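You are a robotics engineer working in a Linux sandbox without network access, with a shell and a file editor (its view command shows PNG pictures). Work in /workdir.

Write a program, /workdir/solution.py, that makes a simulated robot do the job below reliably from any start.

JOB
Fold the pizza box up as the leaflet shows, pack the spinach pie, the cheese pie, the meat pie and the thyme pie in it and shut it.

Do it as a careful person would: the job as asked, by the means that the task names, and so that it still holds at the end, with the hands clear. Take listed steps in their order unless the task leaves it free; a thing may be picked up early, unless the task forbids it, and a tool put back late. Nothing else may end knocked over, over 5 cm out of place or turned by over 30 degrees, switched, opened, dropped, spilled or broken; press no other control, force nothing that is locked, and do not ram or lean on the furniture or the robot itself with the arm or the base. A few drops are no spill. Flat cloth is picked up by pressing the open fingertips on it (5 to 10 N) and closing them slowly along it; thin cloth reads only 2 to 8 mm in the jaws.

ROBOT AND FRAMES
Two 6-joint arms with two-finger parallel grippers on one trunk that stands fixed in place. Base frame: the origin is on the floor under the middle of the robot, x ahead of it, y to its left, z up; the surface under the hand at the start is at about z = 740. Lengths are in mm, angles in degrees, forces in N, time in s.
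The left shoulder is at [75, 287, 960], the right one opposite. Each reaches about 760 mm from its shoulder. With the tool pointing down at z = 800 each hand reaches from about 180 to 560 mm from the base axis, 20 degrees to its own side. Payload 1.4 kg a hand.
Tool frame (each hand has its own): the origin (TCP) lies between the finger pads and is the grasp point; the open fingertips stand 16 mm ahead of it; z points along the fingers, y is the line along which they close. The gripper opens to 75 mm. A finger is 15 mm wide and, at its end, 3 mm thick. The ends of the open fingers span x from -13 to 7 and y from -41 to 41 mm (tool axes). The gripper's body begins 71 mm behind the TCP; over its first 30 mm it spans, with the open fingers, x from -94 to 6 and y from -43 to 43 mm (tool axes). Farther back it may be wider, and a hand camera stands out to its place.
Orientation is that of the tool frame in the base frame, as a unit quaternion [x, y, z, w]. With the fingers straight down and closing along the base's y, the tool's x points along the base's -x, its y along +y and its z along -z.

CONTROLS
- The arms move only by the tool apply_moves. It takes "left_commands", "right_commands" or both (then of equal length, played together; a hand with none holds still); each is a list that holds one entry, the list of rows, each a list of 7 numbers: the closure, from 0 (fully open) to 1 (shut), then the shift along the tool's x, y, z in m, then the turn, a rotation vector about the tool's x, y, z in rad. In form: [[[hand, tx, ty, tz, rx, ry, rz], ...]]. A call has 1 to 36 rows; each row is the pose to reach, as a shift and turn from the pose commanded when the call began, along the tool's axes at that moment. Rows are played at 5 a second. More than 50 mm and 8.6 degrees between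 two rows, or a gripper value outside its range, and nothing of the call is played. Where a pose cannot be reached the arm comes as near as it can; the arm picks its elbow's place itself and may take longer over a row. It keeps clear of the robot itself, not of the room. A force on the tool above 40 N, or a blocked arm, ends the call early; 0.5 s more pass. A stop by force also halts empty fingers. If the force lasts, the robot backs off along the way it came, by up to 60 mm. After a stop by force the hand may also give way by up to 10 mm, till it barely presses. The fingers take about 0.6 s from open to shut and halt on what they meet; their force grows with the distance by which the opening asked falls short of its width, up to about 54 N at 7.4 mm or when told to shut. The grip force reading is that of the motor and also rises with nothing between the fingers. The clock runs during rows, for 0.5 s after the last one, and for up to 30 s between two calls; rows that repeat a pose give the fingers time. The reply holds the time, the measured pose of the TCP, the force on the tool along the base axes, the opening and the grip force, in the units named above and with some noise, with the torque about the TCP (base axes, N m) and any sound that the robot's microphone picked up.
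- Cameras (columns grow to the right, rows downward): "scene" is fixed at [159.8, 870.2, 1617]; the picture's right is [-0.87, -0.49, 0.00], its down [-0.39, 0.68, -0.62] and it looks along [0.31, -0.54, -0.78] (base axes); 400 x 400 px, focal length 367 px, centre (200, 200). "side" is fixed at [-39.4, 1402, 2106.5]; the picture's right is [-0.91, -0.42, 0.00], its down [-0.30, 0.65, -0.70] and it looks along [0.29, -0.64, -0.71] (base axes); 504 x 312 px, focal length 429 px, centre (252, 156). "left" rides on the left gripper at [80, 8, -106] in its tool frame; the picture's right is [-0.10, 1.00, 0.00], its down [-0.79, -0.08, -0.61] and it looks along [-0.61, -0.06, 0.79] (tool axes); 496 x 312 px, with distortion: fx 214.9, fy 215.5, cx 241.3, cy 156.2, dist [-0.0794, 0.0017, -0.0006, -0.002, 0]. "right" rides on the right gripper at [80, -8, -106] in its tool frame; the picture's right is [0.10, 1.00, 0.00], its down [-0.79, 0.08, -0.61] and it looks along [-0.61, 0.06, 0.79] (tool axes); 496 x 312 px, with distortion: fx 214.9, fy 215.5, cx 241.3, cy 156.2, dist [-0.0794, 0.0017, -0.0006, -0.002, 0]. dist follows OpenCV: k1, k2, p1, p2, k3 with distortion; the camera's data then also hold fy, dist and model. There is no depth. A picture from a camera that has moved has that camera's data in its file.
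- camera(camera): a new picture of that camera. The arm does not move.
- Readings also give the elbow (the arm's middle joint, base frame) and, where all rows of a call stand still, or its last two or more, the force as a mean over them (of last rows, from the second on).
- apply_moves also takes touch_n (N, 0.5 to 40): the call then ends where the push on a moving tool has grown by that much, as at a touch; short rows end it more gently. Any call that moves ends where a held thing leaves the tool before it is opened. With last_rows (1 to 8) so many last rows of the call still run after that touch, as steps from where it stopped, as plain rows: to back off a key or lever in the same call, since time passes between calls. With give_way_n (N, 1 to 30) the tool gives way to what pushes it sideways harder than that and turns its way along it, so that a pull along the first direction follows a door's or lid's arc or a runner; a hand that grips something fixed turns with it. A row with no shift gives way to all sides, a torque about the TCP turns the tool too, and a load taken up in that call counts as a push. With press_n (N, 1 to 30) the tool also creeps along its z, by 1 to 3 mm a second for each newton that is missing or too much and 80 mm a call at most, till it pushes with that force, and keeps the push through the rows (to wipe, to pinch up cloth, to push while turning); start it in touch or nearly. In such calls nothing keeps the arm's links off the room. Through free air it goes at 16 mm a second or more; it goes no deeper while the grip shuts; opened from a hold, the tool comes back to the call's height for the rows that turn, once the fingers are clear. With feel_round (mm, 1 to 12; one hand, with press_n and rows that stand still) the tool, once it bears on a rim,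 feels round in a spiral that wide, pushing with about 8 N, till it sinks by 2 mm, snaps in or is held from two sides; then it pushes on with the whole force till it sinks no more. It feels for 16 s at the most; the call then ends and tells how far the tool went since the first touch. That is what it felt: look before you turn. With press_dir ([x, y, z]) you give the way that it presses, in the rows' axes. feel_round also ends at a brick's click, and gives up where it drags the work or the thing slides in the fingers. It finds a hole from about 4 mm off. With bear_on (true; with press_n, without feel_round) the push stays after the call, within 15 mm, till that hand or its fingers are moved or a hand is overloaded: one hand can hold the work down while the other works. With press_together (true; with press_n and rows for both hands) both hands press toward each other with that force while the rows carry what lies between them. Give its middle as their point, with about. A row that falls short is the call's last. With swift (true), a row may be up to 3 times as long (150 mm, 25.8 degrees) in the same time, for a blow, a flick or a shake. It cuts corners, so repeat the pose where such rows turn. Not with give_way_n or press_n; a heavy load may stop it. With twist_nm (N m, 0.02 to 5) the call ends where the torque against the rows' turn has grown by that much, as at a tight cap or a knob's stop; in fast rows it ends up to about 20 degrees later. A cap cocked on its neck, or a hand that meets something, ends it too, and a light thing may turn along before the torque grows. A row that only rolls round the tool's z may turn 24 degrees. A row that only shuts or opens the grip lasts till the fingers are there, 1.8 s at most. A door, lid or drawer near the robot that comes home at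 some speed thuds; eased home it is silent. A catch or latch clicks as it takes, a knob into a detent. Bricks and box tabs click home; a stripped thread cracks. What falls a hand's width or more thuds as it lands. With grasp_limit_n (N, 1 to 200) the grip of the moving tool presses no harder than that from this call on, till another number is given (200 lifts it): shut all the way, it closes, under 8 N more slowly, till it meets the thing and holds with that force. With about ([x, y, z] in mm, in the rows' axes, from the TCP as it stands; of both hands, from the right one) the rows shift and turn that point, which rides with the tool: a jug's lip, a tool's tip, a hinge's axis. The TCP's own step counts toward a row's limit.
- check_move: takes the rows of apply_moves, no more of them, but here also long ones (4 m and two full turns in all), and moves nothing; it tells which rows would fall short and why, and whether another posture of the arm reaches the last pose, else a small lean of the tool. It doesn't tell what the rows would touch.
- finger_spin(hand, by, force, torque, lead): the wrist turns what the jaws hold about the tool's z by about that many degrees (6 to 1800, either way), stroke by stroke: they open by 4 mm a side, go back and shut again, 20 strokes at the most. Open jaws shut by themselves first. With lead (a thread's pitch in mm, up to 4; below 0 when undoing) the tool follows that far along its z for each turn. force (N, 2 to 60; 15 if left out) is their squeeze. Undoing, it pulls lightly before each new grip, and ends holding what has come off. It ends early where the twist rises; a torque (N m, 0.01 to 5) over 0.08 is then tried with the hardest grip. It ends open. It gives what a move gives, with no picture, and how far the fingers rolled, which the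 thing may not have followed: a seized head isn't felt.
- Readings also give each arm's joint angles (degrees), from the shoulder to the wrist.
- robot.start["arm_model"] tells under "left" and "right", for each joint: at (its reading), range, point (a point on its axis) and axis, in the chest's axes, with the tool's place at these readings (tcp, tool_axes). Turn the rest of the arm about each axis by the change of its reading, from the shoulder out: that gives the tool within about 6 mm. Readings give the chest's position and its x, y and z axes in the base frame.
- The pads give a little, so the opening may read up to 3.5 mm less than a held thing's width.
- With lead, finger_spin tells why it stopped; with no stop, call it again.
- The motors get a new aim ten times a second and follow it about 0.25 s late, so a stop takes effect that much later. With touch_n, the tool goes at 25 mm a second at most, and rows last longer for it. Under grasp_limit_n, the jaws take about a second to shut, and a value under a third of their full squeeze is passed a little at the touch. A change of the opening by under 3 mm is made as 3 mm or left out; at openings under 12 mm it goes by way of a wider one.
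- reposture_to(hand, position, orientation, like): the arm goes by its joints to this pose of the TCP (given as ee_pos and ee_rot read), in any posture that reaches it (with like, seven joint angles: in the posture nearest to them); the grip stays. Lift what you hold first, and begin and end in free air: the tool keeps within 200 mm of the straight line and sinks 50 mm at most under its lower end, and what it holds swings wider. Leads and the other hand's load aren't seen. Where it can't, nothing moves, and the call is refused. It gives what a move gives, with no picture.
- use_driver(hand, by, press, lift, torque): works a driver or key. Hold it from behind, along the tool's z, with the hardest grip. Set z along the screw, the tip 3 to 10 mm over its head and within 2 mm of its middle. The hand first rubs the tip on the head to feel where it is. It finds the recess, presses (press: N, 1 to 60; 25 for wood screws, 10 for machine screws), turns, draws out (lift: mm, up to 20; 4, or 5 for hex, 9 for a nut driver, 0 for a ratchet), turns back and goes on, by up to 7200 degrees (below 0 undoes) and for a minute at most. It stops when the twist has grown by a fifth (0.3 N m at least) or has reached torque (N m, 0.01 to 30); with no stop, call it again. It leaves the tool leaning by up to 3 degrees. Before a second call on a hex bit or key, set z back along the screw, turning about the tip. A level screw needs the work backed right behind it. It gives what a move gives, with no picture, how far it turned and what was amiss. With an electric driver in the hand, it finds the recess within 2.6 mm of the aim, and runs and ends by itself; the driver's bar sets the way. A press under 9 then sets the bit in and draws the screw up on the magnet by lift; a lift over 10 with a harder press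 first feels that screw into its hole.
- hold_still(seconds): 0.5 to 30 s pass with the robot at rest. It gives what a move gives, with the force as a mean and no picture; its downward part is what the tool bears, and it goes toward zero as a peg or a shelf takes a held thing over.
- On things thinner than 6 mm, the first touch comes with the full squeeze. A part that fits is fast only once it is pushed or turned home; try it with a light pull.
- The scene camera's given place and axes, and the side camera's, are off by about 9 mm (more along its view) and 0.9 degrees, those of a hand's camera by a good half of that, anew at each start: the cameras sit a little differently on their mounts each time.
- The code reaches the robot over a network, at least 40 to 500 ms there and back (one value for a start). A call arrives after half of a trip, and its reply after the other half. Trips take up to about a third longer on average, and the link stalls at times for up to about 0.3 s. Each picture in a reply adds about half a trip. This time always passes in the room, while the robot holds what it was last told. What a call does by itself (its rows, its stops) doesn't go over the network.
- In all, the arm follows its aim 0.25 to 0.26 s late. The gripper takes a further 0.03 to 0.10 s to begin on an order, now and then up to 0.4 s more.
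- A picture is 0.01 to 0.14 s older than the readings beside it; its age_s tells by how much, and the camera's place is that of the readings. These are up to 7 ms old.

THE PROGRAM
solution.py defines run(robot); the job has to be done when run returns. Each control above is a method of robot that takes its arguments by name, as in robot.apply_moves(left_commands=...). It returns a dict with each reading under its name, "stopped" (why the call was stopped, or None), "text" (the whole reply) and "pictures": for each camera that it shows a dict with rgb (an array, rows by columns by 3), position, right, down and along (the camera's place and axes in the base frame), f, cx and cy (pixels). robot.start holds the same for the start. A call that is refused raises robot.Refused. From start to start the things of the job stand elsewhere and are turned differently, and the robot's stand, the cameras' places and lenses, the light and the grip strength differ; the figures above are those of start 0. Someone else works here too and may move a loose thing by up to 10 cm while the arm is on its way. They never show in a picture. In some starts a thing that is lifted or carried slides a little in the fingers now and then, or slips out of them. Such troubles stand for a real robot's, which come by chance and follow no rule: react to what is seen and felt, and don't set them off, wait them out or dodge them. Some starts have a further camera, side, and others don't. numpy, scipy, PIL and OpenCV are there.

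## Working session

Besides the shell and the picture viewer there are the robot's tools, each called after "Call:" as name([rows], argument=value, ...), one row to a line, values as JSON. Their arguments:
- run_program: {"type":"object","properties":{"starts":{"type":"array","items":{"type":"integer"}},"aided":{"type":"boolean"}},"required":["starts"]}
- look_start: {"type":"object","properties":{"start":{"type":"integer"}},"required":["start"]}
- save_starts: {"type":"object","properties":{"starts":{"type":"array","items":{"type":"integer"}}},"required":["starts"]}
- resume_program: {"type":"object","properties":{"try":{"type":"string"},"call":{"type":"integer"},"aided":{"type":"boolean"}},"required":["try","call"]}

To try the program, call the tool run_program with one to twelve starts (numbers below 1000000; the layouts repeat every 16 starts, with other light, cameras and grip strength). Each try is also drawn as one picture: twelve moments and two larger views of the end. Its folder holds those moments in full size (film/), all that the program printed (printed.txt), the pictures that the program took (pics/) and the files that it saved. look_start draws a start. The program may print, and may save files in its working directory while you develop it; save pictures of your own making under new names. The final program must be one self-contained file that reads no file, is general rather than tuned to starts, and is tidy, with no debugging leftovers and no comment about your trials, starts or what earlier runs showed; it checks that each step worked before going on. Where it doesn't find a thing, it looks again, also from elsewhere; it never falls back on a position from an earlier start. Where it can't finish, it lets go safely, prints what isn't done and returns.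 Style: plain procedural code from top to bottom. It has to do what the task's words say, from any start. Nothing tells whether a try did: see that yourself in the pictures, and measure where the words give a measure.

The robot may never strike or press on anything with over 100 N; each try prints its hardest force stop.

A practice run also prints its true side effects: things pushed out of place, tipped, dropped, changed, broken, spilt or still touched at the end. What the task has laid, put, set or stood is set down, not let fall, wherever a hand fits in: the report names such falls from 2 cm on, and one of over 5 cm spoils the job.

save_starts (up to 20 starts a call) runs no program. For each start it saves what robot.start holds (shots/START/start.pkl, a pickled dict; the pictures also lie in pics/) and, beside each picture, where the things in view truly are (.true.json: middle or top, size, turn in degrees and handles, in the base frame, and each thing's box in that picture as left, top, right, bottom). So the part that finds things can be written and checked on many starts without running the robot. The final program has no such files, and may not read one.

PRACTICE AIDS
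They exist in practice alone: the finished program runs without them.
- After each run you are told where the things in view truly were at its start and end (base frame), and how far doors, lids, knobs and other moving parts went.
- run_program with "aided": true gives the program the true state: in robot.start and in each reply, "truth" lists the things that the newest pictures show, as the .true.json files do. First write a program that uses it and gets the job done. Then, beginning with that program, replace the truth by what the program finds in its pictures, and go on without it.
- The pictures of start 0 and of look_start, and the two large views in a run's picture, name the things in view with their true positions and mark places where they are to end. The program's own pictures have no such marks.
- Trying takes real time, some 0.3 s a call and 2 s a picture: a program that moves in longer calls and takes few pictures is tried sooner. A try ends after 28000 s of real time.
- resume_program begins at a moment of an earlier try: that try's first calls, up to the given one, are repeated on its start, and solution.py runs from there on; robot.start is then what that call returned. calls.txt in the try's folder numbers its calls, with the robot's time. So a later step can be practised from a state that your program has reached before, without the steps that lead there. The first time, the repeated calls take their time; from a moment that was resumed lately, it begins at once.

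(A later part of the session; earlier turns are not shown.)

```bash
cd /workdir && sed -n 1,420p src/50_steps.py
```

```text
# ---------------------------------------------------------------- finding the box

def level(point, height):
    return np.array([point[0], point[1], TABLE + height])


def heading(job):
    return turn(UP, job.x[2])


def at(job, u, v, height):
    return heading(job) @ (u, v, 0) + (job.x[0], job.x[1], TABLE + height)


def supposing(job, views, changes):
    """A fit of the views with some numbers of the box's state set anew, each given as (index, spread, value)."""
    trial = SimpleNamespace(**{**vars(job), "x": job.x.copy(), "P": job.P.copy()})
    for change in changes:
        loosen(trial, *change)
    x, P, counts = fit_views(trial, views)
    met, shown = counts.sum(0)
    covered = sum(card_covered(job, view, x[BOX]) for view in views)
    return SimpleNamespace(x=x, P=P, share=met / max(shown, 1), merit=covered - 5 * (shown - met) - 250 * bool(changes))


def observe(job, *cameras, views=(), guesses=()):
    """Updates the estimate from new pictures, trying guesses at creases too. Tells if the box lay elsewhere."""
    views, before = [*views, *look(job, *cameras)], job.x[:3].copy()
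    fits = [supposing(job, views, changes) for changes in [[], *guesses]]
    if max(fit.share for fit in fits) < 0.7:
        views += look(job, *(camera for camera in ("scene", "side") if camera in job.robot.start["pictures"] and camera not in cameras))
        fits = [supposing(job, views, changes) for changes in [[], *guesses]]
        for place, score in [find_box(job, view) for view in views]:
            if score > 0.3:
                fits += [supposing(job, views, [*zip(range(3), (15, 15, 3), place), *changes]) for changes in [[], *guesses]]
    best = max(fits, key=lambda fit: fit.merit)
    LOGP('   fit', cameras, ' '.join('%.2f/%d' % (fit.share, fit.merit - fits[0].merit) for fit in fits), when=len(fits) > 1 + len(guesses) or best is not fits[0])
    job.x, job.P, job.share = best.x, best.P, best.share
    return np.linalg.norm((job.x[:3] - before) * (1, 1, 3)) > 30


def recheck(job, hand):
    """Looks once more from where a hand is about to start its work."""
    unsettle(job, 1.5, 0.3)
    if observe(job, hand):
        raise Failed("the box has moved")


def unsettle(job, shift, swing):
    """Lets the box's place be less sure, as after it has been touched."""
    for index, spread in enumerate((shift, shift, swing)):
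        loosen(job, index, spread)


def view_from(job, hand, target, distance, roll=0, least_lean=0):
    """Brings a hand to where its camera sees the target in the free half of its picture."""
    def poses_of(style):
        R = downward(job, hand, target, *style[:2])
        return [(target - R @ (style[2] * unit([-0.28, 0, 0.96]) + (80, 0, -106)), R, 75)]

    styles = [(lean, roll * share, distance + extra) for extra in (0, 60) for share in (1, 0.6, 0)
              for lean in range(least_lean, 61, 10)]
    style = choose(job, hand, styles, poses_of, 25)
    if style is None:
        return False
    travel(job, hand, *poses_of(style)[0])
    return True


def facing(job, hand):
    """The quarter turn from the box's u axis that a hand's camera faces most nearly."""
    x = aimed_pose(job, hand)[1][:, 0] @ heading(job)
    return 90 * round(np.degrees(np.arctan2(-x[1], -x[0])) / 90)


def survey(job, *spots, way=None, distance=250, guesses=()):
    """Looks at the box around some points (u, v) with the left hand, facing this many degrees from its u axis."""
    views, way = [], facing(job, "left") if way is None else way
    for spot in spots:
        target = at(job, *spot, 0)
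        away = target - job.arm["left"].points[0]
        roll = job.x[2] + way - np.degrees(np.arctan2(away[1], away[0]))
        view_from(job, "left", target, distance, (roll + 180) % 360 - 180)
        views += look(job, "left")
    observe(job, "scene", views=views, guesses=guesses)


def park(job, hand):
    view_from(job, hand, np.array([400.0, 430.0 if hand == "left" else -400.0, TABLE]), 350)


def calibrate(job, hand, sights):
    for u, v, distance, roll, lean in sights:
        if view_from(job, hand, at(job, u, v, 0), distance, roll, lean):
            learn_mount(job, look(job, hand)[0])
            observe(job, hand)


def felt_height(job, hand, local, height):
    """Learns from a point of the hand that rests on something at this height over the table."""
    p, R = pose(job, hand)
    point, row = p + R @ local, np.zeros(len(job.x))
    row[PART[hand]] = error_effects(job.arm[hand], job.x[PART[hand]], job.q[hand], point)[2]
    miss = TABLE + height - point[2]
    if -7 < miss < 16:
        measure(job, row, miss, 0.8)


def touch_down(job, hand, p, R, opening, height):
    """Feels for a surface that should lie just under the fingertips at this pose. Tells if it is there."""
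    follow(job, hand, [(p + 8 * UP, R, opening)], speed=8)
    settle(job, hand, p + 8 * UP, R, opening, within=1.5)
    for step in (11, 5, 5, 5, 5):
        before, (aim, axes) = pose(job, hand)[0][2], aimed_pose(job, hand)
        if follow(job, hand, [(aim - step * UP, axes, opening)], speed=3) or before - pose(job, hand)[0][2] < 0.4 * step:
            LOGP('   touch %.1f' % (pose(job, hand)[0][2] - p[2]))
            felt_height(job, hand, TIP, height)
            return True
    return False


def tap(job, hand, spot):
    """Tells whether the shut fingertips find the table at a spot."""
    def poses_of(lean):
        R = downward(job, hand, spot, lean, 0)
        return [(level(spot, rise) - R @ TIP, R, 0) for rise in (60, 0)]

    lean = choose(job, hand, (0, 12, 24, 34), poses_of, 10)
    if lean is None:
        return False
    above, on = poses_of(lean)
    travel(job, hand, *above)
    found = touch_down(job, hand, *on, 0)
    follow(job, hand, [above], speed=14)
    return found


def feel_table_edge(job):
    """Taps the table before the blank, to learn how near to the robot the box may be slid."""
    frames = panel_frames(job.x[BOX])
    job.table_edge = job.x[0] - 118
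    for x in np.arange(245, job.table_edge - 10, 25):
        y = next(y for y in range(int(job.x[1]) - 100, -900, -20) if from_card(frames, level((x, y), 0)) > 20)
        if tap(job, "left", level((x, y), 0)):
            job.table_edge = x + 5
            return


# ---------------------------------------------------------------- raising a flap that lies flat

WIDTH = {"near side": 53.2, "far side": 53.2, "near wing": 43.1, "far wing": 43.1, "flap": 44.3}
SIDE_PLACES, WING_PLACES = (0, -30, 30, -60, 60, -84, 84), (0, -40, 40)
PLACES = {"near side": SIDE_PLACES, "far side": SIDE_PLACES, "near wing": WING_PLACES, "far wing": WING_PLACES,
          "flap": (0, -30, 30, -58, 58)}


def hinge(job, name, along):
    """A point on a crease, and the level direction from there out over its flap."""
    parent, point, axis, _ = PANELS[name]
    R, t = (part[NAMES.index(parent)] for part in panel_frames(job.x[BOX]))
    axis = np.array([*axis, 0.0])
    return R @ ((*point, 0) + along * axis) + t, unit(cross(UP, R @ axis))


def rising(out, degrees):
    return out * np.cos(np.radians(degrees)) + UP * np.sin(np.radians(degrees))


def jaws(out, side, tilt, inner_tip, opening):
    """The pose with one fingertip at a point and the other further out, the hand tilted inward."""
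    R = tool_axes(rising(out, tilt - 90), side * rising(out, tilt))
    return inner_tip + rising(out, tilt) * opening / 2 - R @ TIP, R


def flap_site(job, name, tilts, last_pose):
    """Where along a flap, which way round and how far tilted the left hand can work on it, or None."""
    def site_of(style):
        crease, out = hinge(job, name, style[0])
        return SimpleNamespace(hand="left", name=name, along=style[0], side=style[1], tilt=style[2],
                               crease=crease, out=out, extra=0.0)

    def poses_of(style):
        site = site_of(style)
        tip, wide, last = last_pose(site)
        return [(*jaws(site.out, site.side, 0, tip + 70 * UP, wide), wide),
                (*jaws(site.out, site.side, -3, tip, wide), wide), last]

    places = [along for along in PLACES[name] if hinge(job, name, along)[0][0] > job.table_edge]
    for tilt in tilts:
        style = choose(job, "left", [(along, side, tilt) for along in places for side in (1, -1)], poses_of)
        if style:
            return site_of(style)
    return None


def pinning_site(job, name, tilts, inset, gap):
    def last_pose(site):
        tip = site.crease - inset * site.out
        wide = min(75, inset + 8 + WIDTH[name] * np.cos(np.radians(job.x[CREASE[name]])))
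        return tip, wide, (*jaws(site.out, site.side, site.tilt, tip, gap), gap)

    return flap_site(job, name, tilts, last_pose)


def clamping_site(job, name, tilts):
    def last_pose(site):
        wide = WIDTH[name] * np.cos(np.radians(job.x[CREASE[name]])) + 18
        return site.crease - 12 * site.out, wide, (*fork_pose(site, grip_depth(job, name), 92 + site.tilt, 2 + site.tilt), 3)

    return flap_site(job, name, tilts, last_pose)


def straddle(job, site, spare, wide):
    """Sets one fingertip a little beyond a flap's edge and the other on the card inside its crease."""
    hand, name = site.hand, site.name
    for above in (True, False):
        site.crease, site.out = hinge(job, name, site.along)
        angle = np.radians(job.x[CREASE[name]])
        site.reach = WIDTH[name] * np.cos(angle) + HALF_CARD * np.sin(angle)
        site.tip = site.crease + (site.reach + spare - wide) * site.out + HALF_CARD * UP
        p, R = jaws(site.out, site.side, LEVEL_TILT, site.tip, wide)
        if above:
            travel(job, hand, p + (WIDTH[name] * np.sin(angle) + 45) * UP, R, wide)
            recheck(job, hand)
    follow(job, hand, [(p + 6 * UP, R, wide)], speed=12, grasp_limit_n=200)
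    settle(job, hand, p + 6 * UP, R, wide, within=1.2)
    aim, axes = aimed_pose(job, hand)
    follow(job, hand, [(aim - 11 * UP, axes, wide)], speed=3)
    felt_height(job, hand, TIP, 1.2)


def pinned(job, site, tilt, gap, newtons, slant, share=0.0):
    """The pose to command for the inner fingertip to pin the card down, pushing inward by a share of that."""
    force = -newtons * ((1 + site.extra) * UP + slant * site.out)
    return bearing(job, site.hand, *jaws(site.out, site.side, tilt, site.tip, gap), force, site.tip + share * gap * site.out)


def pin(job, site, tilt, gap, newtons, slant, share, opening):
    """Pins the card down, and makes up for what the push then lacks."""
    follow(job, site.hand, [(*pinned(job, site, tilt, gap, newtons, slant, share), opening)], speed=14, rest=2)
    site.extra = float(np.clip(site.extra + 1 - (force_on(job, site.hand)[2] + 1.5) / newtons, -0.2, 0.3))


def leave(job, site, tilt, gap):
    """Eases off a flap, lets it spring back and rises."""
    hand, out, side = site.hand, site.out, site.side
    follow(job, hand, [(*pinned(job, site, tilt, 75, 6, 0), 75)], speed=14, rest=2)
    follow(job, hand, [(*jaws(out, side, tilt, site.tip + 5 * UP, 75), 75)], speed=20, spin=6, rest=0)


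def pinch_flap(job, site, inset):
    """Pinches a low flap's edge against a fingertip that pins the card, and tilts it up. Tells if it held."""
    hand, start = site.hand, job.x[CREASE[site.name]]
    wide = min(75, WIDTH[site.name] + inset + 10)
    straddle(job, site, 4.5, wide)
    gap = min(wide - 8, site.reach + inset)
    follow(job, hand, [(*pinned(job, site, LEVEL_TILT, wide, 11, 0.33, 0.45), wide)], speed=14, rest=0)
    site.tip = site.crease + (site.reach - gap) * site.out + HALF_CARD * UP
    follow(job, hand, [(*pinned(job, site, LEVEL_TILT, gap, 11, 0.33, 0.45), gap - 1)], rest=4)
    pin(job, site, LEVEL_TILT, gap, 25, 0.2, 0.1, gap - 1)
    follow(job, hand, [(*pinned(job, site, LEVEL_TILT, gap, 25, 0.2, 0.1), 0)], rest=3, grasp_limit_n=20)
    way = [(*pinned(job, site, tilt, gap, np.interp(tilt, (22, 45), (25, 16)), np.interp(tilt, (18, 45), (0.2, -0.3)), -0.2), 0)
           for tilt in np.linspace(0, site.tilt, int(site.tilt / 2.5))]
    stopped = follow(job, hand, way, speed=30, spin=6, rest=15)
    held = not stopped and opening_of(job, hand) > WIDTH[site.name] - 16
    DEBUG(job, site, 'pinch')
    leave(job, site, site.tilt, gap)
    follow(job, hand, [(*jaws(site.out, site.side, 0, site.tip + 65 * UP, 75), 75)], speed=14, spin=6)
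    loosen(job, CREASE[site.name], 6, max(start, 0.65 * (site.tilt + start + inset / 2 - 12) if held else 8))
    unsettle(job, 4, 1.2)
    return held


def fork_pose(site, depth, angle, tilt):
    """The pose whose outer pad has a flap's edge that deep, while the inner fingertip rides on its face."""
    out, width, slant = site.out, WIDTH[site.name], np.radians(angle - tilt)
    gap = min(width * np.cos(slant), depth / np.tan(slant)) + 3 * np.sin(slant)
    edge = site.crease + width * rising(out, angle) + HALF_CARD * np.sin(slant) * rising(out, tilt)
    return jaws(out, site.side, tilt, edge + depth * rising(out, tilt - 90) - gap * rising(out, tilt), gap)


def grip_depth(job, name):
    return min(WIDTH[name] - 28, 22, WIDTH[name] * np.sin(np.radians(job.x[CREASE[name]])) - HALF_CARD)


def press_flap(job, site, radius):
    """Parts the jaws a little round a leaning flap, and presses it right down with the outer fingertip."""
    def pressed(angle, newtons, opening):
        tip = site.crease + radius * rising(site.out, angle) + HALF_CARD * rising(site.out, angle - 90)
        p, R = jaws(site.out, site.side, site.tilt, tip - opening * rising(site.out, site.tilt), opening)
        return (*bearing(job, site.hand, p, R, -newtons * (UP + 0.3 * site.out), tip), opening)

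    first = 90 + site.tilt
    follow(job, site.hand, [(*pressed(first, 7, 3)[:2], 0)], speed=14, rest=1)
    follow(job, site.hand, [pressed(first, 8, 13)], rest=2, sliding=True)
    DEBUG(job, site, 'parted')
    way = [pressed(first + (152 - first) * share, 8 + 4.5 * share, 13) for share in np.linspace(0, 1, 7)]
    follow(job, site.hand, way, speed=14, rest=20, sliding=True)
    DEBUG(job, site, 'pressed')
    follow(job, site.hand, [pressed(first, 6, 13), pressed(first, 2, 13)], speed=14, rest=0, sliding=True)


def stand_flap(job, site):
    """Shuts the jaws on a flap that is part way up, which stands it between them, and tilts it inward."""
    hand = site.hand
    straddle(job, site, 7, min(75, WIDTH[site.name] * np.cos(np.radians(job.x[CREASE[site.name]])) + 18))
    start, depth, bend = job.x[CREASE[site.name]], grip_depth(job, site.name), 87 + site.tilt
    way = [(*fork_pose(site, depth, angle, 0), 0) for angle in np.linspace(start, 90, 20)]
    if start > 30:
        follow(job, hand, [(*way[0][:2], job.grip[hand])], rest=0)
    follow(job, hand, way[:1], rest=4, grasp_limit_n=22)
    follow(job, hand, way[1:], rest=2)
    held = 0.8 < opening_of(job, hand) < 9
    way = [fork_pose(site, depth, 90 + tilt, tilt) for tilt in np.arange(site.tilt, -1, -3.0)[::-1]]
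    if held:
        follow(job, hand, [(p - 3 * UP, R, 0) for p, R in way], speed=14, rest=18, grasp_limit_n=50)
        DEBUG(job, site, 'stand')
        if 36 <= site.tilt < 60:
            press_flap(job, site, WIDTH[site.name] - depth)
            bend = 150
        follow(job, hand, [(p, R, job.grip[hand]) for p, R in way[::-2]], speed=25, spin=6.5, rest=0, sliding=True)
    follow(job, hand, [(*way[0], 55)], rest=3)
    follow(job, hand, [(way[0][0] + 45 * UP, way[0][1], 55)], speed=14)
    loosen(job, CREASE[site.name], 8, max(start, rest_angle(bend)) if held else start)
    for ear in (name for name in NAMES if PANELS[name][0] == site.name):
        loosen(job, CREASE[ear], 6)
    unsettle(job, 6, 2)


def rest_angle(bend):
    return 0.6 * bend - 2.8


def raise_flap(job, name, least):
    """Works a flap up stage by stage, till it stays at the least angle or more."""
    point, axis = np.array(PANELS[name][1:3])
    spots = [point * (1, 0.9) + out * np.array([-axis[1], axis[0]]) for out in (50, -110)]
    for attempt in range(10):
        angle = job.x[CREASE[name]]
        if angle >= least:
            return
        if angle < 19:
            deep = angle < 3.5 and attempt > 0
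            site = pinning_site(job, name, *(((17,), 20, 70) if deep else ((45, 40, 35, 30, 22), 2, WIDTH[name])))
            site and pinch_flap(job, site, 24 if deep else 2)
        elif site := clamping_site(job, name, (62, 48, 42, 37, 30, 22, 12)):
            stand_flap(job, site)
        if not site:
            raise Failed("the %s is out of reach" % name)
        angles = np.clip(job.x[CREASE[name]] + np.array([-30, 30]), 3, 85)
        survey(job, *spots, guesses=[[(CREASE[name], 8, angle)] for angle in angles])
        AFTER(job, name)
    raise Failed("the %s does not stay up" % name)


LEVEL_TILT = -2.4


# ---------------------------------------------------------------- moving and holding the box

def room_at(job, place):
    """The room that the box would have there, to the tray and to whatever stands beyond it."""
    points = placed(panel_frames(np.r_[place, job.x[3:17]]), EDGE_PANEL, EDGE_POINT)
    return min(job.far_limit - points[:, 0].max(), from_tray(job.tray, points) - 12)


def support_at(job, place, needs):
    """How far onto the table the box's middle strip and some further points (u, v) of it would lie there."""
    points = np.array([(-45, -100), (-45, 350), *needs])
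    return (points @ turn(UP, place[2])[0, :2]).min() + place[0] - job.table_edge


def best_place(job, wish, needs):
    """The place nearest to the wish that the box can slide to."""
    now = job.x[:3]
    needed = min(0, room_at(job, now) - 2)
    steps = np.stack(np.meshgrid(np.arange(-120, 121, 8), np.arange(0, 300, 12), (-12, -6, 0, 6, 12)), -1).reshape(-1, 3)
    for step in sorted(steps, key=lambda step: np.linalg.norm(step * (2, 1, 6))):
        place = wish + step
        if support_at(job, place, needs) >= 12 and room_at(job, place) >= 0 and \
                all(room_at(job, now + share * (place - now)) >= needed for share in np.linspace(0.1, 0.9, 9)):
            return place
    return now.copy()


def wall_grip(place, u, v, side, rise, lean=0):
    B = turn(UP, place[2])
    R = B @ turn((1, 0, 0), -lean) @ tool_axes(-UP, (side, 0, 0))
    return B @ (u, v, 0) + (place[0], place[1], TABLE + 28 + rise) - R @ TIP, R


def shift_box(job, wish, needs=()):
    """Slides the box by a standing side wall to the best place near the wish."""
    for _ in range(3):
        goal = best_place(job, np.array(wish, float), needs)
        if np.linalg.norm((goal - job.x[:3]) * (1, 0.6, 4)) < 16 and support_at(job, job.x[:3], needs) > 2:
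            return
        styles = [(name, v, side) for v in (40, 0, 70, -40) for name in ("near side", "far side") for side in (1, -1)
                  if job.x[CREASE[name]] > 45]

        def poses_of(style):
            u = PANELS[style[0]][1][0]
            return [(*wall_grip(place, u, *style[1:], rise), 56) for place in (job.x[:3], goal) for rise in (50, 0)]

        style = choose(job, "left", styles, poses_of)
        if style is None:
            raise Failed("no wall to slide the box by is in reach")
        name, v, side = style
        u = PANELS[name][1][0]
        top = u + np.sign(u) * 30 * np.cos(np.radians(job.x[CREASE[name]]))
        travel(job, "left", *wall_grip(job.x[:3], top, v, side, 55), 56)
        recheck(job, "left")
        start = job.x[:3].copy()
        follow(job, "left", [(*wall_grip(start, top, v, side, 0), 56)], grasp_limit_n=40)
        follow(job, "left", [(*wall_grip(start, u, v, side, 0), 0)], rest=6)
        if 0.8 < opening_of(job, "left") < 6:
            follow(job, "left", [(*wall_grip(start + share * (goal - start), u, v, side, 4), 0)
                                 for share in np.linspace(0, 1, 9)], speed=8, spin=2)
            settle(job, "left", *wall_grip(goal, u, v, side, 2), 0, within=3)
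            for index in range(3):
```

```bash
cd /workdir && sed -n 420,800p src/50_steps.py
```

```text
            for index in range(3):
                loosen(job, index, 0.1, goal[index])
        p, R = aimed_pose(job, "left")
        follow(job, "left", [(p, R, 56)], rest=3)
        follow(job, "left", [(p + 55 * UP, R, 56)], speed=14)
        unsettle(job, 6, 2)
        loosen(job, CREASE[name], 2)
        survey(job, (0, 30))
        LOGP('shift', style, goal, job.x[:3])


def hold_box(job, hand, spots, way, leans, newtons):
    """Presses the box down with both fingertips of a hand, which point this many degrees from its u axis."""
    ahead = heading(job) @ turn(UP, way)[:, 0]

    def poses_of(style):
        R = tool_axes(rising(ahead, style[1] - 90), style[2] * cross(UP, ahead))
        return [(at(job, *style[0], 3 + rise) - R @ TIP, R, 36) for rise in (70, 0)]

    style = choose(job, hand, [(spot, lean, side) for spot in spots for lean in leans for side in (1, -1)], poses_of, 15)
    if style is None:
        raise Failed("the %s hand finds no place to hold the box" % hand)
    above, (p, R, _) = poses_of(style)
    travel(job, hand, *above)
    recheck(job, hand)
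    follow(job, hand, [(p + 5 * UP, R, 36)], speed=12, rest=0)
    follow(job, hand, [(p - 5 * UP, R, 36)], speed=3, rest=0)
    for _ in range(3):
        follow(job, hand, [(*pressing(job, hand, p, R, newtons, p + R @ TIP), 36)], rest=2)
        if force_on(job, hand)[2] > 0.7 * newtons:
            return [above, (p + 6 * UP, R, 36)]
        p = p - 5 * UP
    raise Failed("the %s hand does not find the box under it" % hand)


def facing_from(job, hand, u, v):
    """The direction from an arm's foot to a point of the box, in degrees from its u axis."""
    away = (at(job, u, v, 0) - job.arm[hand].points[0]) @ heading(job)
    return np.degrees(np.arctan2(away[1], away[0]))


def let_go(job, hand, hold):
    follow(job, hand, hold[::-1], speed=12)
    unsettle(job, 2, 0.5)


# ---------------------------------------------------------------- the ears

def ear_grip(job, name, side, angle, rise):
    """The pose with the jaws round an ear that is bent by this angle, and the wrist over its crease."""
    u, v = np.sign(PANELS[name][1])
    lean = 30 * np.cos(np.radians(job.x[CREASE[PANELS[name][0]]])) * max(0, 1 - angle / 60)
    way = heading(job) @ (-u * np.sin(np.radians(angle)), v * np.cos(np.radians(angle)), 0)
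    R = tool_axes(rising(way, -90 if side > 0 else -66), side * cross(way, UP))
    return at(job, u * (96.5 + lean), v * 98.3, 33 + rise) + 46 * way - R @ TIP, R


def fold_ear(job, name, bend=146):
    """Takes an ear between the jaws and turns it about its crease, far enough for it to stay square."""
    start = job.x[CREASE[name]]

    def poses_of(style):
        return [(*ear_grip(job, name, style[0], angle, rise), 40)
                for angle, rise in ((start + style[1], 50), (start + style[1], 0), (50, 0), (100, 0), (bend, 0))]

    style = choose(job, "left", [(side, lead) for lead in (0, 15, 28) for side in (1, -1)], poses_of, 12)
    if style is None:
        raise Failed("the %s is out of reach" % name)
    side, first, wide = style[0], start + style[1], 40 + style[1]
    travel(job, "left", *ear_grip(job, name, side, first, 50), wide)
    recheck(job, "left")
    follow(job, "left", [(*ear_grip(job, name, side, first, 0), wide)], grasp_limit_n=22)
    follow(job, "left", [(*ear_grip(job, name, side, first, 0), 0)], rest=6)
    held = 0.8 < opening_of(job, "left") < 6
    if held:
        follow(job, "left", [(*ear_grip(job, name, side, angle, 0), 0) for angle in np.linspace(first, bend, 24)], spin=7.5, rest=22)
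        LOGP(name, style, opening_of(job, "left"), TRUE(job, name, PANELS[name][0]))
        held = 0.8 < opening_of(job, "left") < 6 and np.abs(job.aim["left"] - job.q["left"]).max() < 12
        first = rest_angle(bend)
        follow(job, "left", [(*ear_grip(job, name, side, angle, 0), 0) for angle in np.linspace(bend, first, 10)], spin=7.5)
        loosen(job, CREASE[name], *((3, first) if held else (20, 40)))
    follow(job, "left", [(*ear_grip(job, name, side, first, 0), 26)], rest=3)
    follow(job, "left", [(*ear_grip(job, name, side, first, 50), 26)], speed=14)
    wall = CREASE[PANELS[name][0]]
    loosen(job, wall, 1.5, min(job.x[wall], 91) if held else job.x[wall])
    unsettle(job, 3, 1)
    observe(job, "left", "scene")
    if not held:
        raise Failed("the %s does not stay in" % name)


# ---------------------------------------------------------------- the front wall

def toward(degrees):
    """The direction of a panel, inward and upward, that has been turned this far up from lying flat."""
    return np.array([-np.cos(np.radians(degrees)), np.sin(np.radians(degrees))])


def stage(tip, force, tilt, opening):
    """The pushing fingertip's place and force (inward, up) from the front crease, the hand's tilt and its opening."""
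    return SimpleNamespace(tip=np.array(tip, float), force=np.array(force, float), tilt=tilt, opening=opening)


def lifting_stage(front):
    bent = min(front / 16, 1)
    wall = front + 15 * bent
    face = max(wall, 65)
    edge = 53.2 * toward(front) + 6.7 * toward(front + 8 * bent) + 52 * toward(wall)
    force = bent * 2.3 * toward((front + wall) / 2 + 90) - 1.5 * unit(edge)
    return stage(edge - min(17, edge[1] - 3) * toward(face) - 2 * toward(face + 90), force, -40, 0)


def leaning_stage(tip, force, tilt):
    """A stage with the outer fingertip against the upright front wall."""
    return stage(tip, force, tilt, (tip[0] + HALF_CARD) / np.cos(np.radians(tilt)))


def between(a, b):
    count = int(max(np.linalg.norm(b.tip - a.tip) / 5, abs(b.opening - a.opening) / 3.2, np.linalg.norm(b.force - a.force) / 2, 1))
    return [stage(*(x + (y - x) * (i + 1) / count for x, y in zip(vars(a).values(), vars(b).values()))) for i in range(count)]


def rolling_pose(job, style, stage, back=0.0):
    """The hand's pose at a stage of the roll, its push and the point where that acts."""
    along, side, swing = style
    crease, out = hinge(job, "front", along)
    point = crease + (back - stage.tip[0]) * out + stage.tip[1] * UP
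    p, R = jaws(out, side, stage.tilt, point, stage.opening)
    lean = turn(out, swing)
    return point + lean @ (p - point), lean @ R, stage.force[1] * UP - stage.force[0] * out, point


def clamp_side(job):
    """Holds the near wall upright, and the box down by it, with the left hand. Gives the way out."""
    hand, u = "left", PANELS["near side"][1][0]
    top = u - 30 * np.cos(np.radians(job.x[CREASE["near side"]]))

    def poses_of(style):
        return [(*wall_grip(job.x[:3], top, style[0], 1, rise, style[1]), 50) for rise in (60, 0)]

    style = choose(job, hand, [(v, lean) for lean in (14, 7, 0) for v in (45, 60, 25)], poses_of, 15)
    if style is None:
        raise Failed("the near wall is out of reach")
    travel(job, hand, *poses_of(style)[0])
    recheck(job, hand)
    above, low = poses_of(style)
    follow(job, hand, [low], grasp_limit_n=200)
    p, R = wall_grip(job.x[:3], u, style[0], 1, 0, style[1])
    R = heading(job) @ turn((0, 1, 0), 2) @ heading(job).T @ R
    follow(job, hand, [(p, R, 0)], rest=6)
    if not 0.5 < opening_of(job, hand) < 6:
        raise Failed("the left hand does not find the near wall")
    loosen(job, CREASE["near side"], 1, 90)
    unsettle(job, 4, 1.5)
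    return [above, (p, R, 50), (p, R, 50), (p, R, 0)]


def arch_stage(outer_tip, push):
    """A stage with the wide open jaws astride a front wall that is half rolled."""
    return stage(outer_tip + 75 * toward(130), (push, 0), -50, 75)


def get_under(job, style, first, hold):
    """Tips the box up by the left hand's hold, and slips the right fingertips under the edge of its flat front."""
    hand = "right"
    p, R = rolling_pose(job, style, first, 18)[:2]
    follow(job, hand, [(p + 20 * UP, R, 0)])
    touch_down(job, hand, p - (p + R @ TIP)[2] * UP + (TABLE + 2.8) * UP, R, 0, 2.8)
    p, R = hold[-1][:2]
    tip, pivot = turn(heading(job)[:, 0], -5), at(job, 0, 110, 0)
    follow(job, "left", [(pivot + tip @ (p - pivot) + 8 * UP, tip @ R, 0)], speed=6, spin=2, rest=2)
    under = rolling_pose(job, style, first, -2)[:2]
    follow(job, hand, [(*under, 0)], speed=6)
    settle(job, hand, *under, 0, within=2)


def roll_front(job, hold):
    """Lifts the front wall by the edge of its inner wall, rolls that over the ears and squeezes the two together."""
    hand = "right"
    front, bent = job.x[CREASE["front"]], job.x[CREASE["top"]] + job.x[CREASE["inner"]]
    lift = [lifting_stage(angle) for angle in np.arange(7, 52, 4.0) if angle >= min(front - 8, 40)]
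    over = [stage((-32, 82), (2.4, 0.3), -40, 25), stage((-16, 83), (2.2, 0), -40, 45), stage((0, 84), (2.2, 0), -40, 56),
            stage((10, 84), (5, -0.5), -40, 56), stage((18, 81), (6.5, -2.5), -40, 56), stage((26, 75), (4.5, -3.5), -40, 56)]
    if bent > 48:
        lift, over = [arch_stage((-40, 28), 0)], [arch_stage((-20, 32), 4), arch_stage((-1.5, 32), 7)]
    down = [stage((31, 66), (3.5, -4.5), -40, 56), stage((33, 56), (4, -7), -40, 48), leaning_stage((33, 46), (4, -8), -32),
            leaning_stage((31, 35), (4, -6), -18), leaning_stage((29, 23), (3, -4), -5), leaning_stage((28, 9), (2, -3), 0)]
    shut = [leaning_stage((9, 9), (1, 0), 0)]

    def poses_of(style):
        return [(*rolling_pose(job, style, stage)[:2], stage.opening) for stage in lift[::3] + over + down + shut]

    styles = [(along, side, swing) for swing in (0, 15, 28) for along in (0, 22, -22) for side in (1, -1)]
    style = choose(job, hand, styles, poses_of, 8)
    LOGP('roll', style, front, bent, style and ease(job, hand, poses_of(style)))
    if style is None:
        raise Failed("the front wall is out of reach")
    p, R = rolling_pose(job, style, lift[0], 18)[:2]
    travel(job, hand, p + 70 * UP, R, lift[0].opening)
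    recheck(job, hand)
    if front < 12:
        get_under(job, style, lift[0], hold)
    else:
        follow(job, hand, [(*rolling_pose(job, style, lift[0], 18)[:2], lift[0].opening)])
    p, R = hold[-1][:2]
    follow(job, "left", [(p, R, 0), (*bearing(job, "left", p, R, -24 * UP, p + R @ TIP), 0)], speed=6, spin=2, rest=2)
    last = lift[0]
    for part in (lift + over, down, shut):
        way, steps, last = [], [step for a, b in zip([last] + part, part) for step in between(a, b)], part[-1]
        for step in steps:
            p, R, force, point = rolling_pose(job, style, step)
            way.append((*bearing(job, hand, p, R, force, point), step.opening))
        follow(job, hand, way, speed=14, spin=5, rest=2, sliding=True, grasp_limit_n=200)
        TELL(job, 'plan %s %.0f' % (to_box(job, point)[1:], step.opening), hand, 'front top inner fs')
    keep(job, 'down')


def lean_back(job, hand, point, degrees):
    """The turn that leans a hand at this point back toward its arm's foot, which lengthens its reach."""
    return turn(unit(cross(point - job.arm[hand].points[0], UP)), degrees)


def latch_front(job):
    """Squeezes the rolled front wall and pushes it down between the pads till both its tabs click home."""
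    hand = "right"
    for attempt in range(7):
        p, R = pose(job, hand)
        follow(job, hand, [(p, R, job.grip[hand])], speed=14, sliding=True)
        if attempt or opening_of(job, hand) > 12:
            move_jaws(job, hand, opening_of(job, hand) + 6, 3, sliding=True)
            follow(job, hand, [(*level_grip, job.grip[hand])] if attempt else [(p, R, job.grip[hand])], speed=6, sliding=True)
        level_grip = level_grip if attempt else (p, R)
        move_jaws(job, hand, 0, 6, grasp_limit_n=200, sliding=True)
        TELL(job, 'squeezed', hand, 'front top inner')
        if not 6 < opening_of(job, hand) < 28:
            break
        if opening_of(job, hand) < 12:
            move_jaws(job, hand, 0, 7, grasp_limit_n=22, sliding=True)
            resume(job, hand)
            p, R = aimed_pose(job, hand)
            follow(job, hand, [(*pressing(job, hand, p, R, 28, p + R @ TIP), 0)], rest=5, speed=4, sliding=True)
            TELL(job, 'pushed', hand, 'front top inner')
        if job.clicks >= 2:
            break
    follow(job, hand, [(*pose(job, hand), 0)], speed=14, sliding=True)
    resume(job, hand)
    move_jaws(job, hand, 34, 3)
    p, R = aimed_pose(job, hand)
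    follow(job, hand, [(p + 30 * UP, R, 34), (p + 68 * UP - 4 * heading(job)[:, 1], lean_back(job, hand, p, 10) @ R, 34)])


# ---------------------------------------------------------------- the lid

def lid_point(job, back, lid, local):
    """Where a point of the lid, given as on the flat blank, is at these angles of the back wall and the lid."""
    box = job.x[BOX].copy()
    box[CREASE["back"]], box[CREASE["lid"]] = back, lid
    return placed(panel_frames(box), [NAMES.index("lid")], np.array([local], float))[0]


def raise_back(job):
    """Takes the lid by a wing and swings it up till the back wall stands."""
    hand = "left"

    def top(style):
        return min(92, style[2][1] + 70)

    def grip(style, angle, rise=0.0):
        name, v, leans = style
        R = heading(job) @ turn((1, 0, 0), np.interp(angle, (0, top(style)), leans)) @ tool_axes(-UP, (1, 0, 0))
        return lid_point(job, angle, 0, (PANELS[name][1][0], v, 19)) - R @ (TIP + (0, 0, rise)), R

    def poses_of(style):
        return [(*grip(style, angle, rise), 40) for angle, rise in ((0, 50), (0, 0), (45, 0), (top(style), 0), (44, 55))]

    styles = [(name, v, (first, last)) for last in (26, 20, 14, 7, 0) for first in (-12, 0)
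              for name in ("near wing", "far wing") for v in (270, 245)]
    style = choose(job, hand, styles, poses_of, 5)
    if style is None:
        raise Failed("the lid's wings are out of reach")
    travel(job, hand, *grip(style, 0, 50), 40)
    recheck(job, hand)
    follow(job, hand, [(*grip(style, 0), 40)], grasp_limit_n=20)
    follow(job, hand, [(*grip(style, 0), 0)], rest=6)
    if not 0.8 < opening_of(job, hand) < 6:
        raise Failed("the left hand does not find the lid's wing")
    follow(job, hand, [(*grip(style, angle), 0) for angle in np.linspace(0, top(style), 19)], speed=18, spin=6, rest=20)
    TELL(job, 'back 90 %s' % (style,), hand, 'back lid fw nw flap')
    follow(job, hand, [(*grip(style, angle), 0) for angle in np.linspace(top(style), 44, 9)], speed=18, spin=6)
    follow(job, hand, [(*grip(style, 44), 30)], rest=3)
    follow(job, hand, [(*grip(style, 44, 55), 30)], speed=14)
    loosen(job, CREASE["back"], 6, 30)
    loosen(job, CREASE["lid"], 4, -1)


def poking_pose(job, style, inward, height):
    """The right hand's shut fingers, pointing into the box, with their end at a place from the front crease."""
    along, side, lean, swing = style
    crease, out = hinge(job, "front", along)
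    ahead = turn(UP, -swing) @ -out
    R = tool_axes(rising(ahead, lean - 90), side * rising(ahead, lean))
    return crease - inward * out + height * UP - R @ TIP, R


def guard_front(job):
    """Sets the right fingertips before the front wall, so that the box can't slide away."""
    styles = [(0, side, lean, swing) for lean in (62, 55) for swing in (10, 25) for side in (1, -1)]
    style = choose(job, "right", styles, lambda style: [(*poking_pose(job, style, *place), 0) for place in
                                                        ((-40, 85), (-4, 42), (22, 61))], 12)
    if style is None:
        raise Failed("the front wall is out of reach")
    travel(job, "right", *poking_pose(job, style, -40, 85), 0)
    recheck(job, "right")
    follow(job, "right", [(*poking_pose(job, style, -14, 42), 0)], grasp_limit_n=200)
    settle(job, "right", *poking_pose(job, style, -14, 42), 0, within=1.5)
    aim, axes = aimed_pose(job, "right")
    follow(job, "right", [(aim + 9 * heading(job)[:, 1], axes, 0)], speed=5)
    LOGP('guard', style)
    return style


def shut_lid(job, guard):
    """Pushes the lid over from behind with the fingertips, tucks its flap in and presses it home."""
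    hand = "left"
    start = job.x[CREASE["back"]], job.x[CREASE["lid"]]

    def push(style, back, lid, off=0.0):
        out, lean = np.array(style) * np.interp(lid, (35, 72), (1, 0.4))
        behind = heading(job)[:, 1]
        R = heading(job) @ turn((0, 1, 0), -out) @ turn((1, 0, 0), -lean) @ tool_axes(-UP, (0, 1, 0))
        slope = max(back + lid, 105 - lean)
        edge = lid_point(job, back, lid, (0, 349.7, -HALF_CARD))
        across = np.interp(slope, (90, 150), (3.5, 1.5)) * rising(behind, slope - 90) + off * behind
        return edge - np.interp(lid, (20, 75), (25, 36)) * rising(behind, slope) + across - R @ TIP, R

    def pressed(lid, newtons):
        p, R = push(style, 90, lid)
        return (*bearing(job, hand, p, R, -newtons * UP, p + R @ TIP), 0)

    first = [(back, np.interp(back, (start[0], 90), (start[1], 6))) for back in np.linspace(start[0], 90, 10)]
    first += [(90, lid) for lid in (*range(14, 70, 6), 73.5)]
    style = choose(job, hand, [(out, lean) for lean in (20, 12) for out in (28, 40)],
                   lambda style: [(*push(style, *angles, 25), 0) for angles in first[:1]])
    if style is None:
        raise Failed("the lid is out of reach")
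    p, R = push(style, *start, 25)
    travel(job, hand, p + 70 * UP, R, 0)
    follow(job, hand, [(p, R, 0)], grasp_limit_n=200)
    follow(job, hand, [(*push(style, *angles), 0) for angles in first], speed=14)
    settle(job, hand, *push(style, 90, 73.5), 0, within=1.5)
    TELL(job, 'lid 73.5 %s' % (style,), hand, 'back lid fw nw flap ns fs')
    keep(job, 'rests')
    follow(job, "right", [(*poking_pose(job, guard, *place), 0) for place in ((-12, 42), (-12, 74))], speed=8)
    settle(job, "right", *poking_pose(job, guard, -12, 74), 0, within=1.5)
    nudge(job, "right", 27 * heading(job)[:, 1])
    settle(job, "right", *poking_pose(job, guard, 15, 74), 0, tries=1, within=2)
    TELL(job, 'poked', 'right', 'back lid flap')
    nudge(job, hand, push(style, 90, 76)[0] - push(style, 90, 73.5)[0])
    nudge(job, "right", -9 * UP - 2 * heading(job)[:, 1])
    nudge(job, hand, push(style, 90, 80)[0] - push(style, 90, 76)[0])
    TELL(job, 'lid in', hand, 'back lid flap')
    follow(job, "right", [(*poking_pose(job, guard, *place), 0) for place in ((-15, 66), (-50, 85))], speed=8)
    follow(job, hand, [pressed(lid, 3) for lid in (85, 88, 90)], speed=4)
    TELL(job, 'lid 90', hand, 'back lid fw nw flap')
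    follow(job, hand, [pressed(90, 9)], speed=5, rest=25)
    p, R = push(style, 90, 90)
    follow(job, hand, [(p + 8 * UP, R, 0)], speed=5)
    follow(job, hand, [(p + 80 * UP, R, 0)])
    loosen(job, CREASE["back"], 2, 88)
    loosen(job, CREASE["lid"], 3, 91)
    unsettle(job, 4, 1)
```

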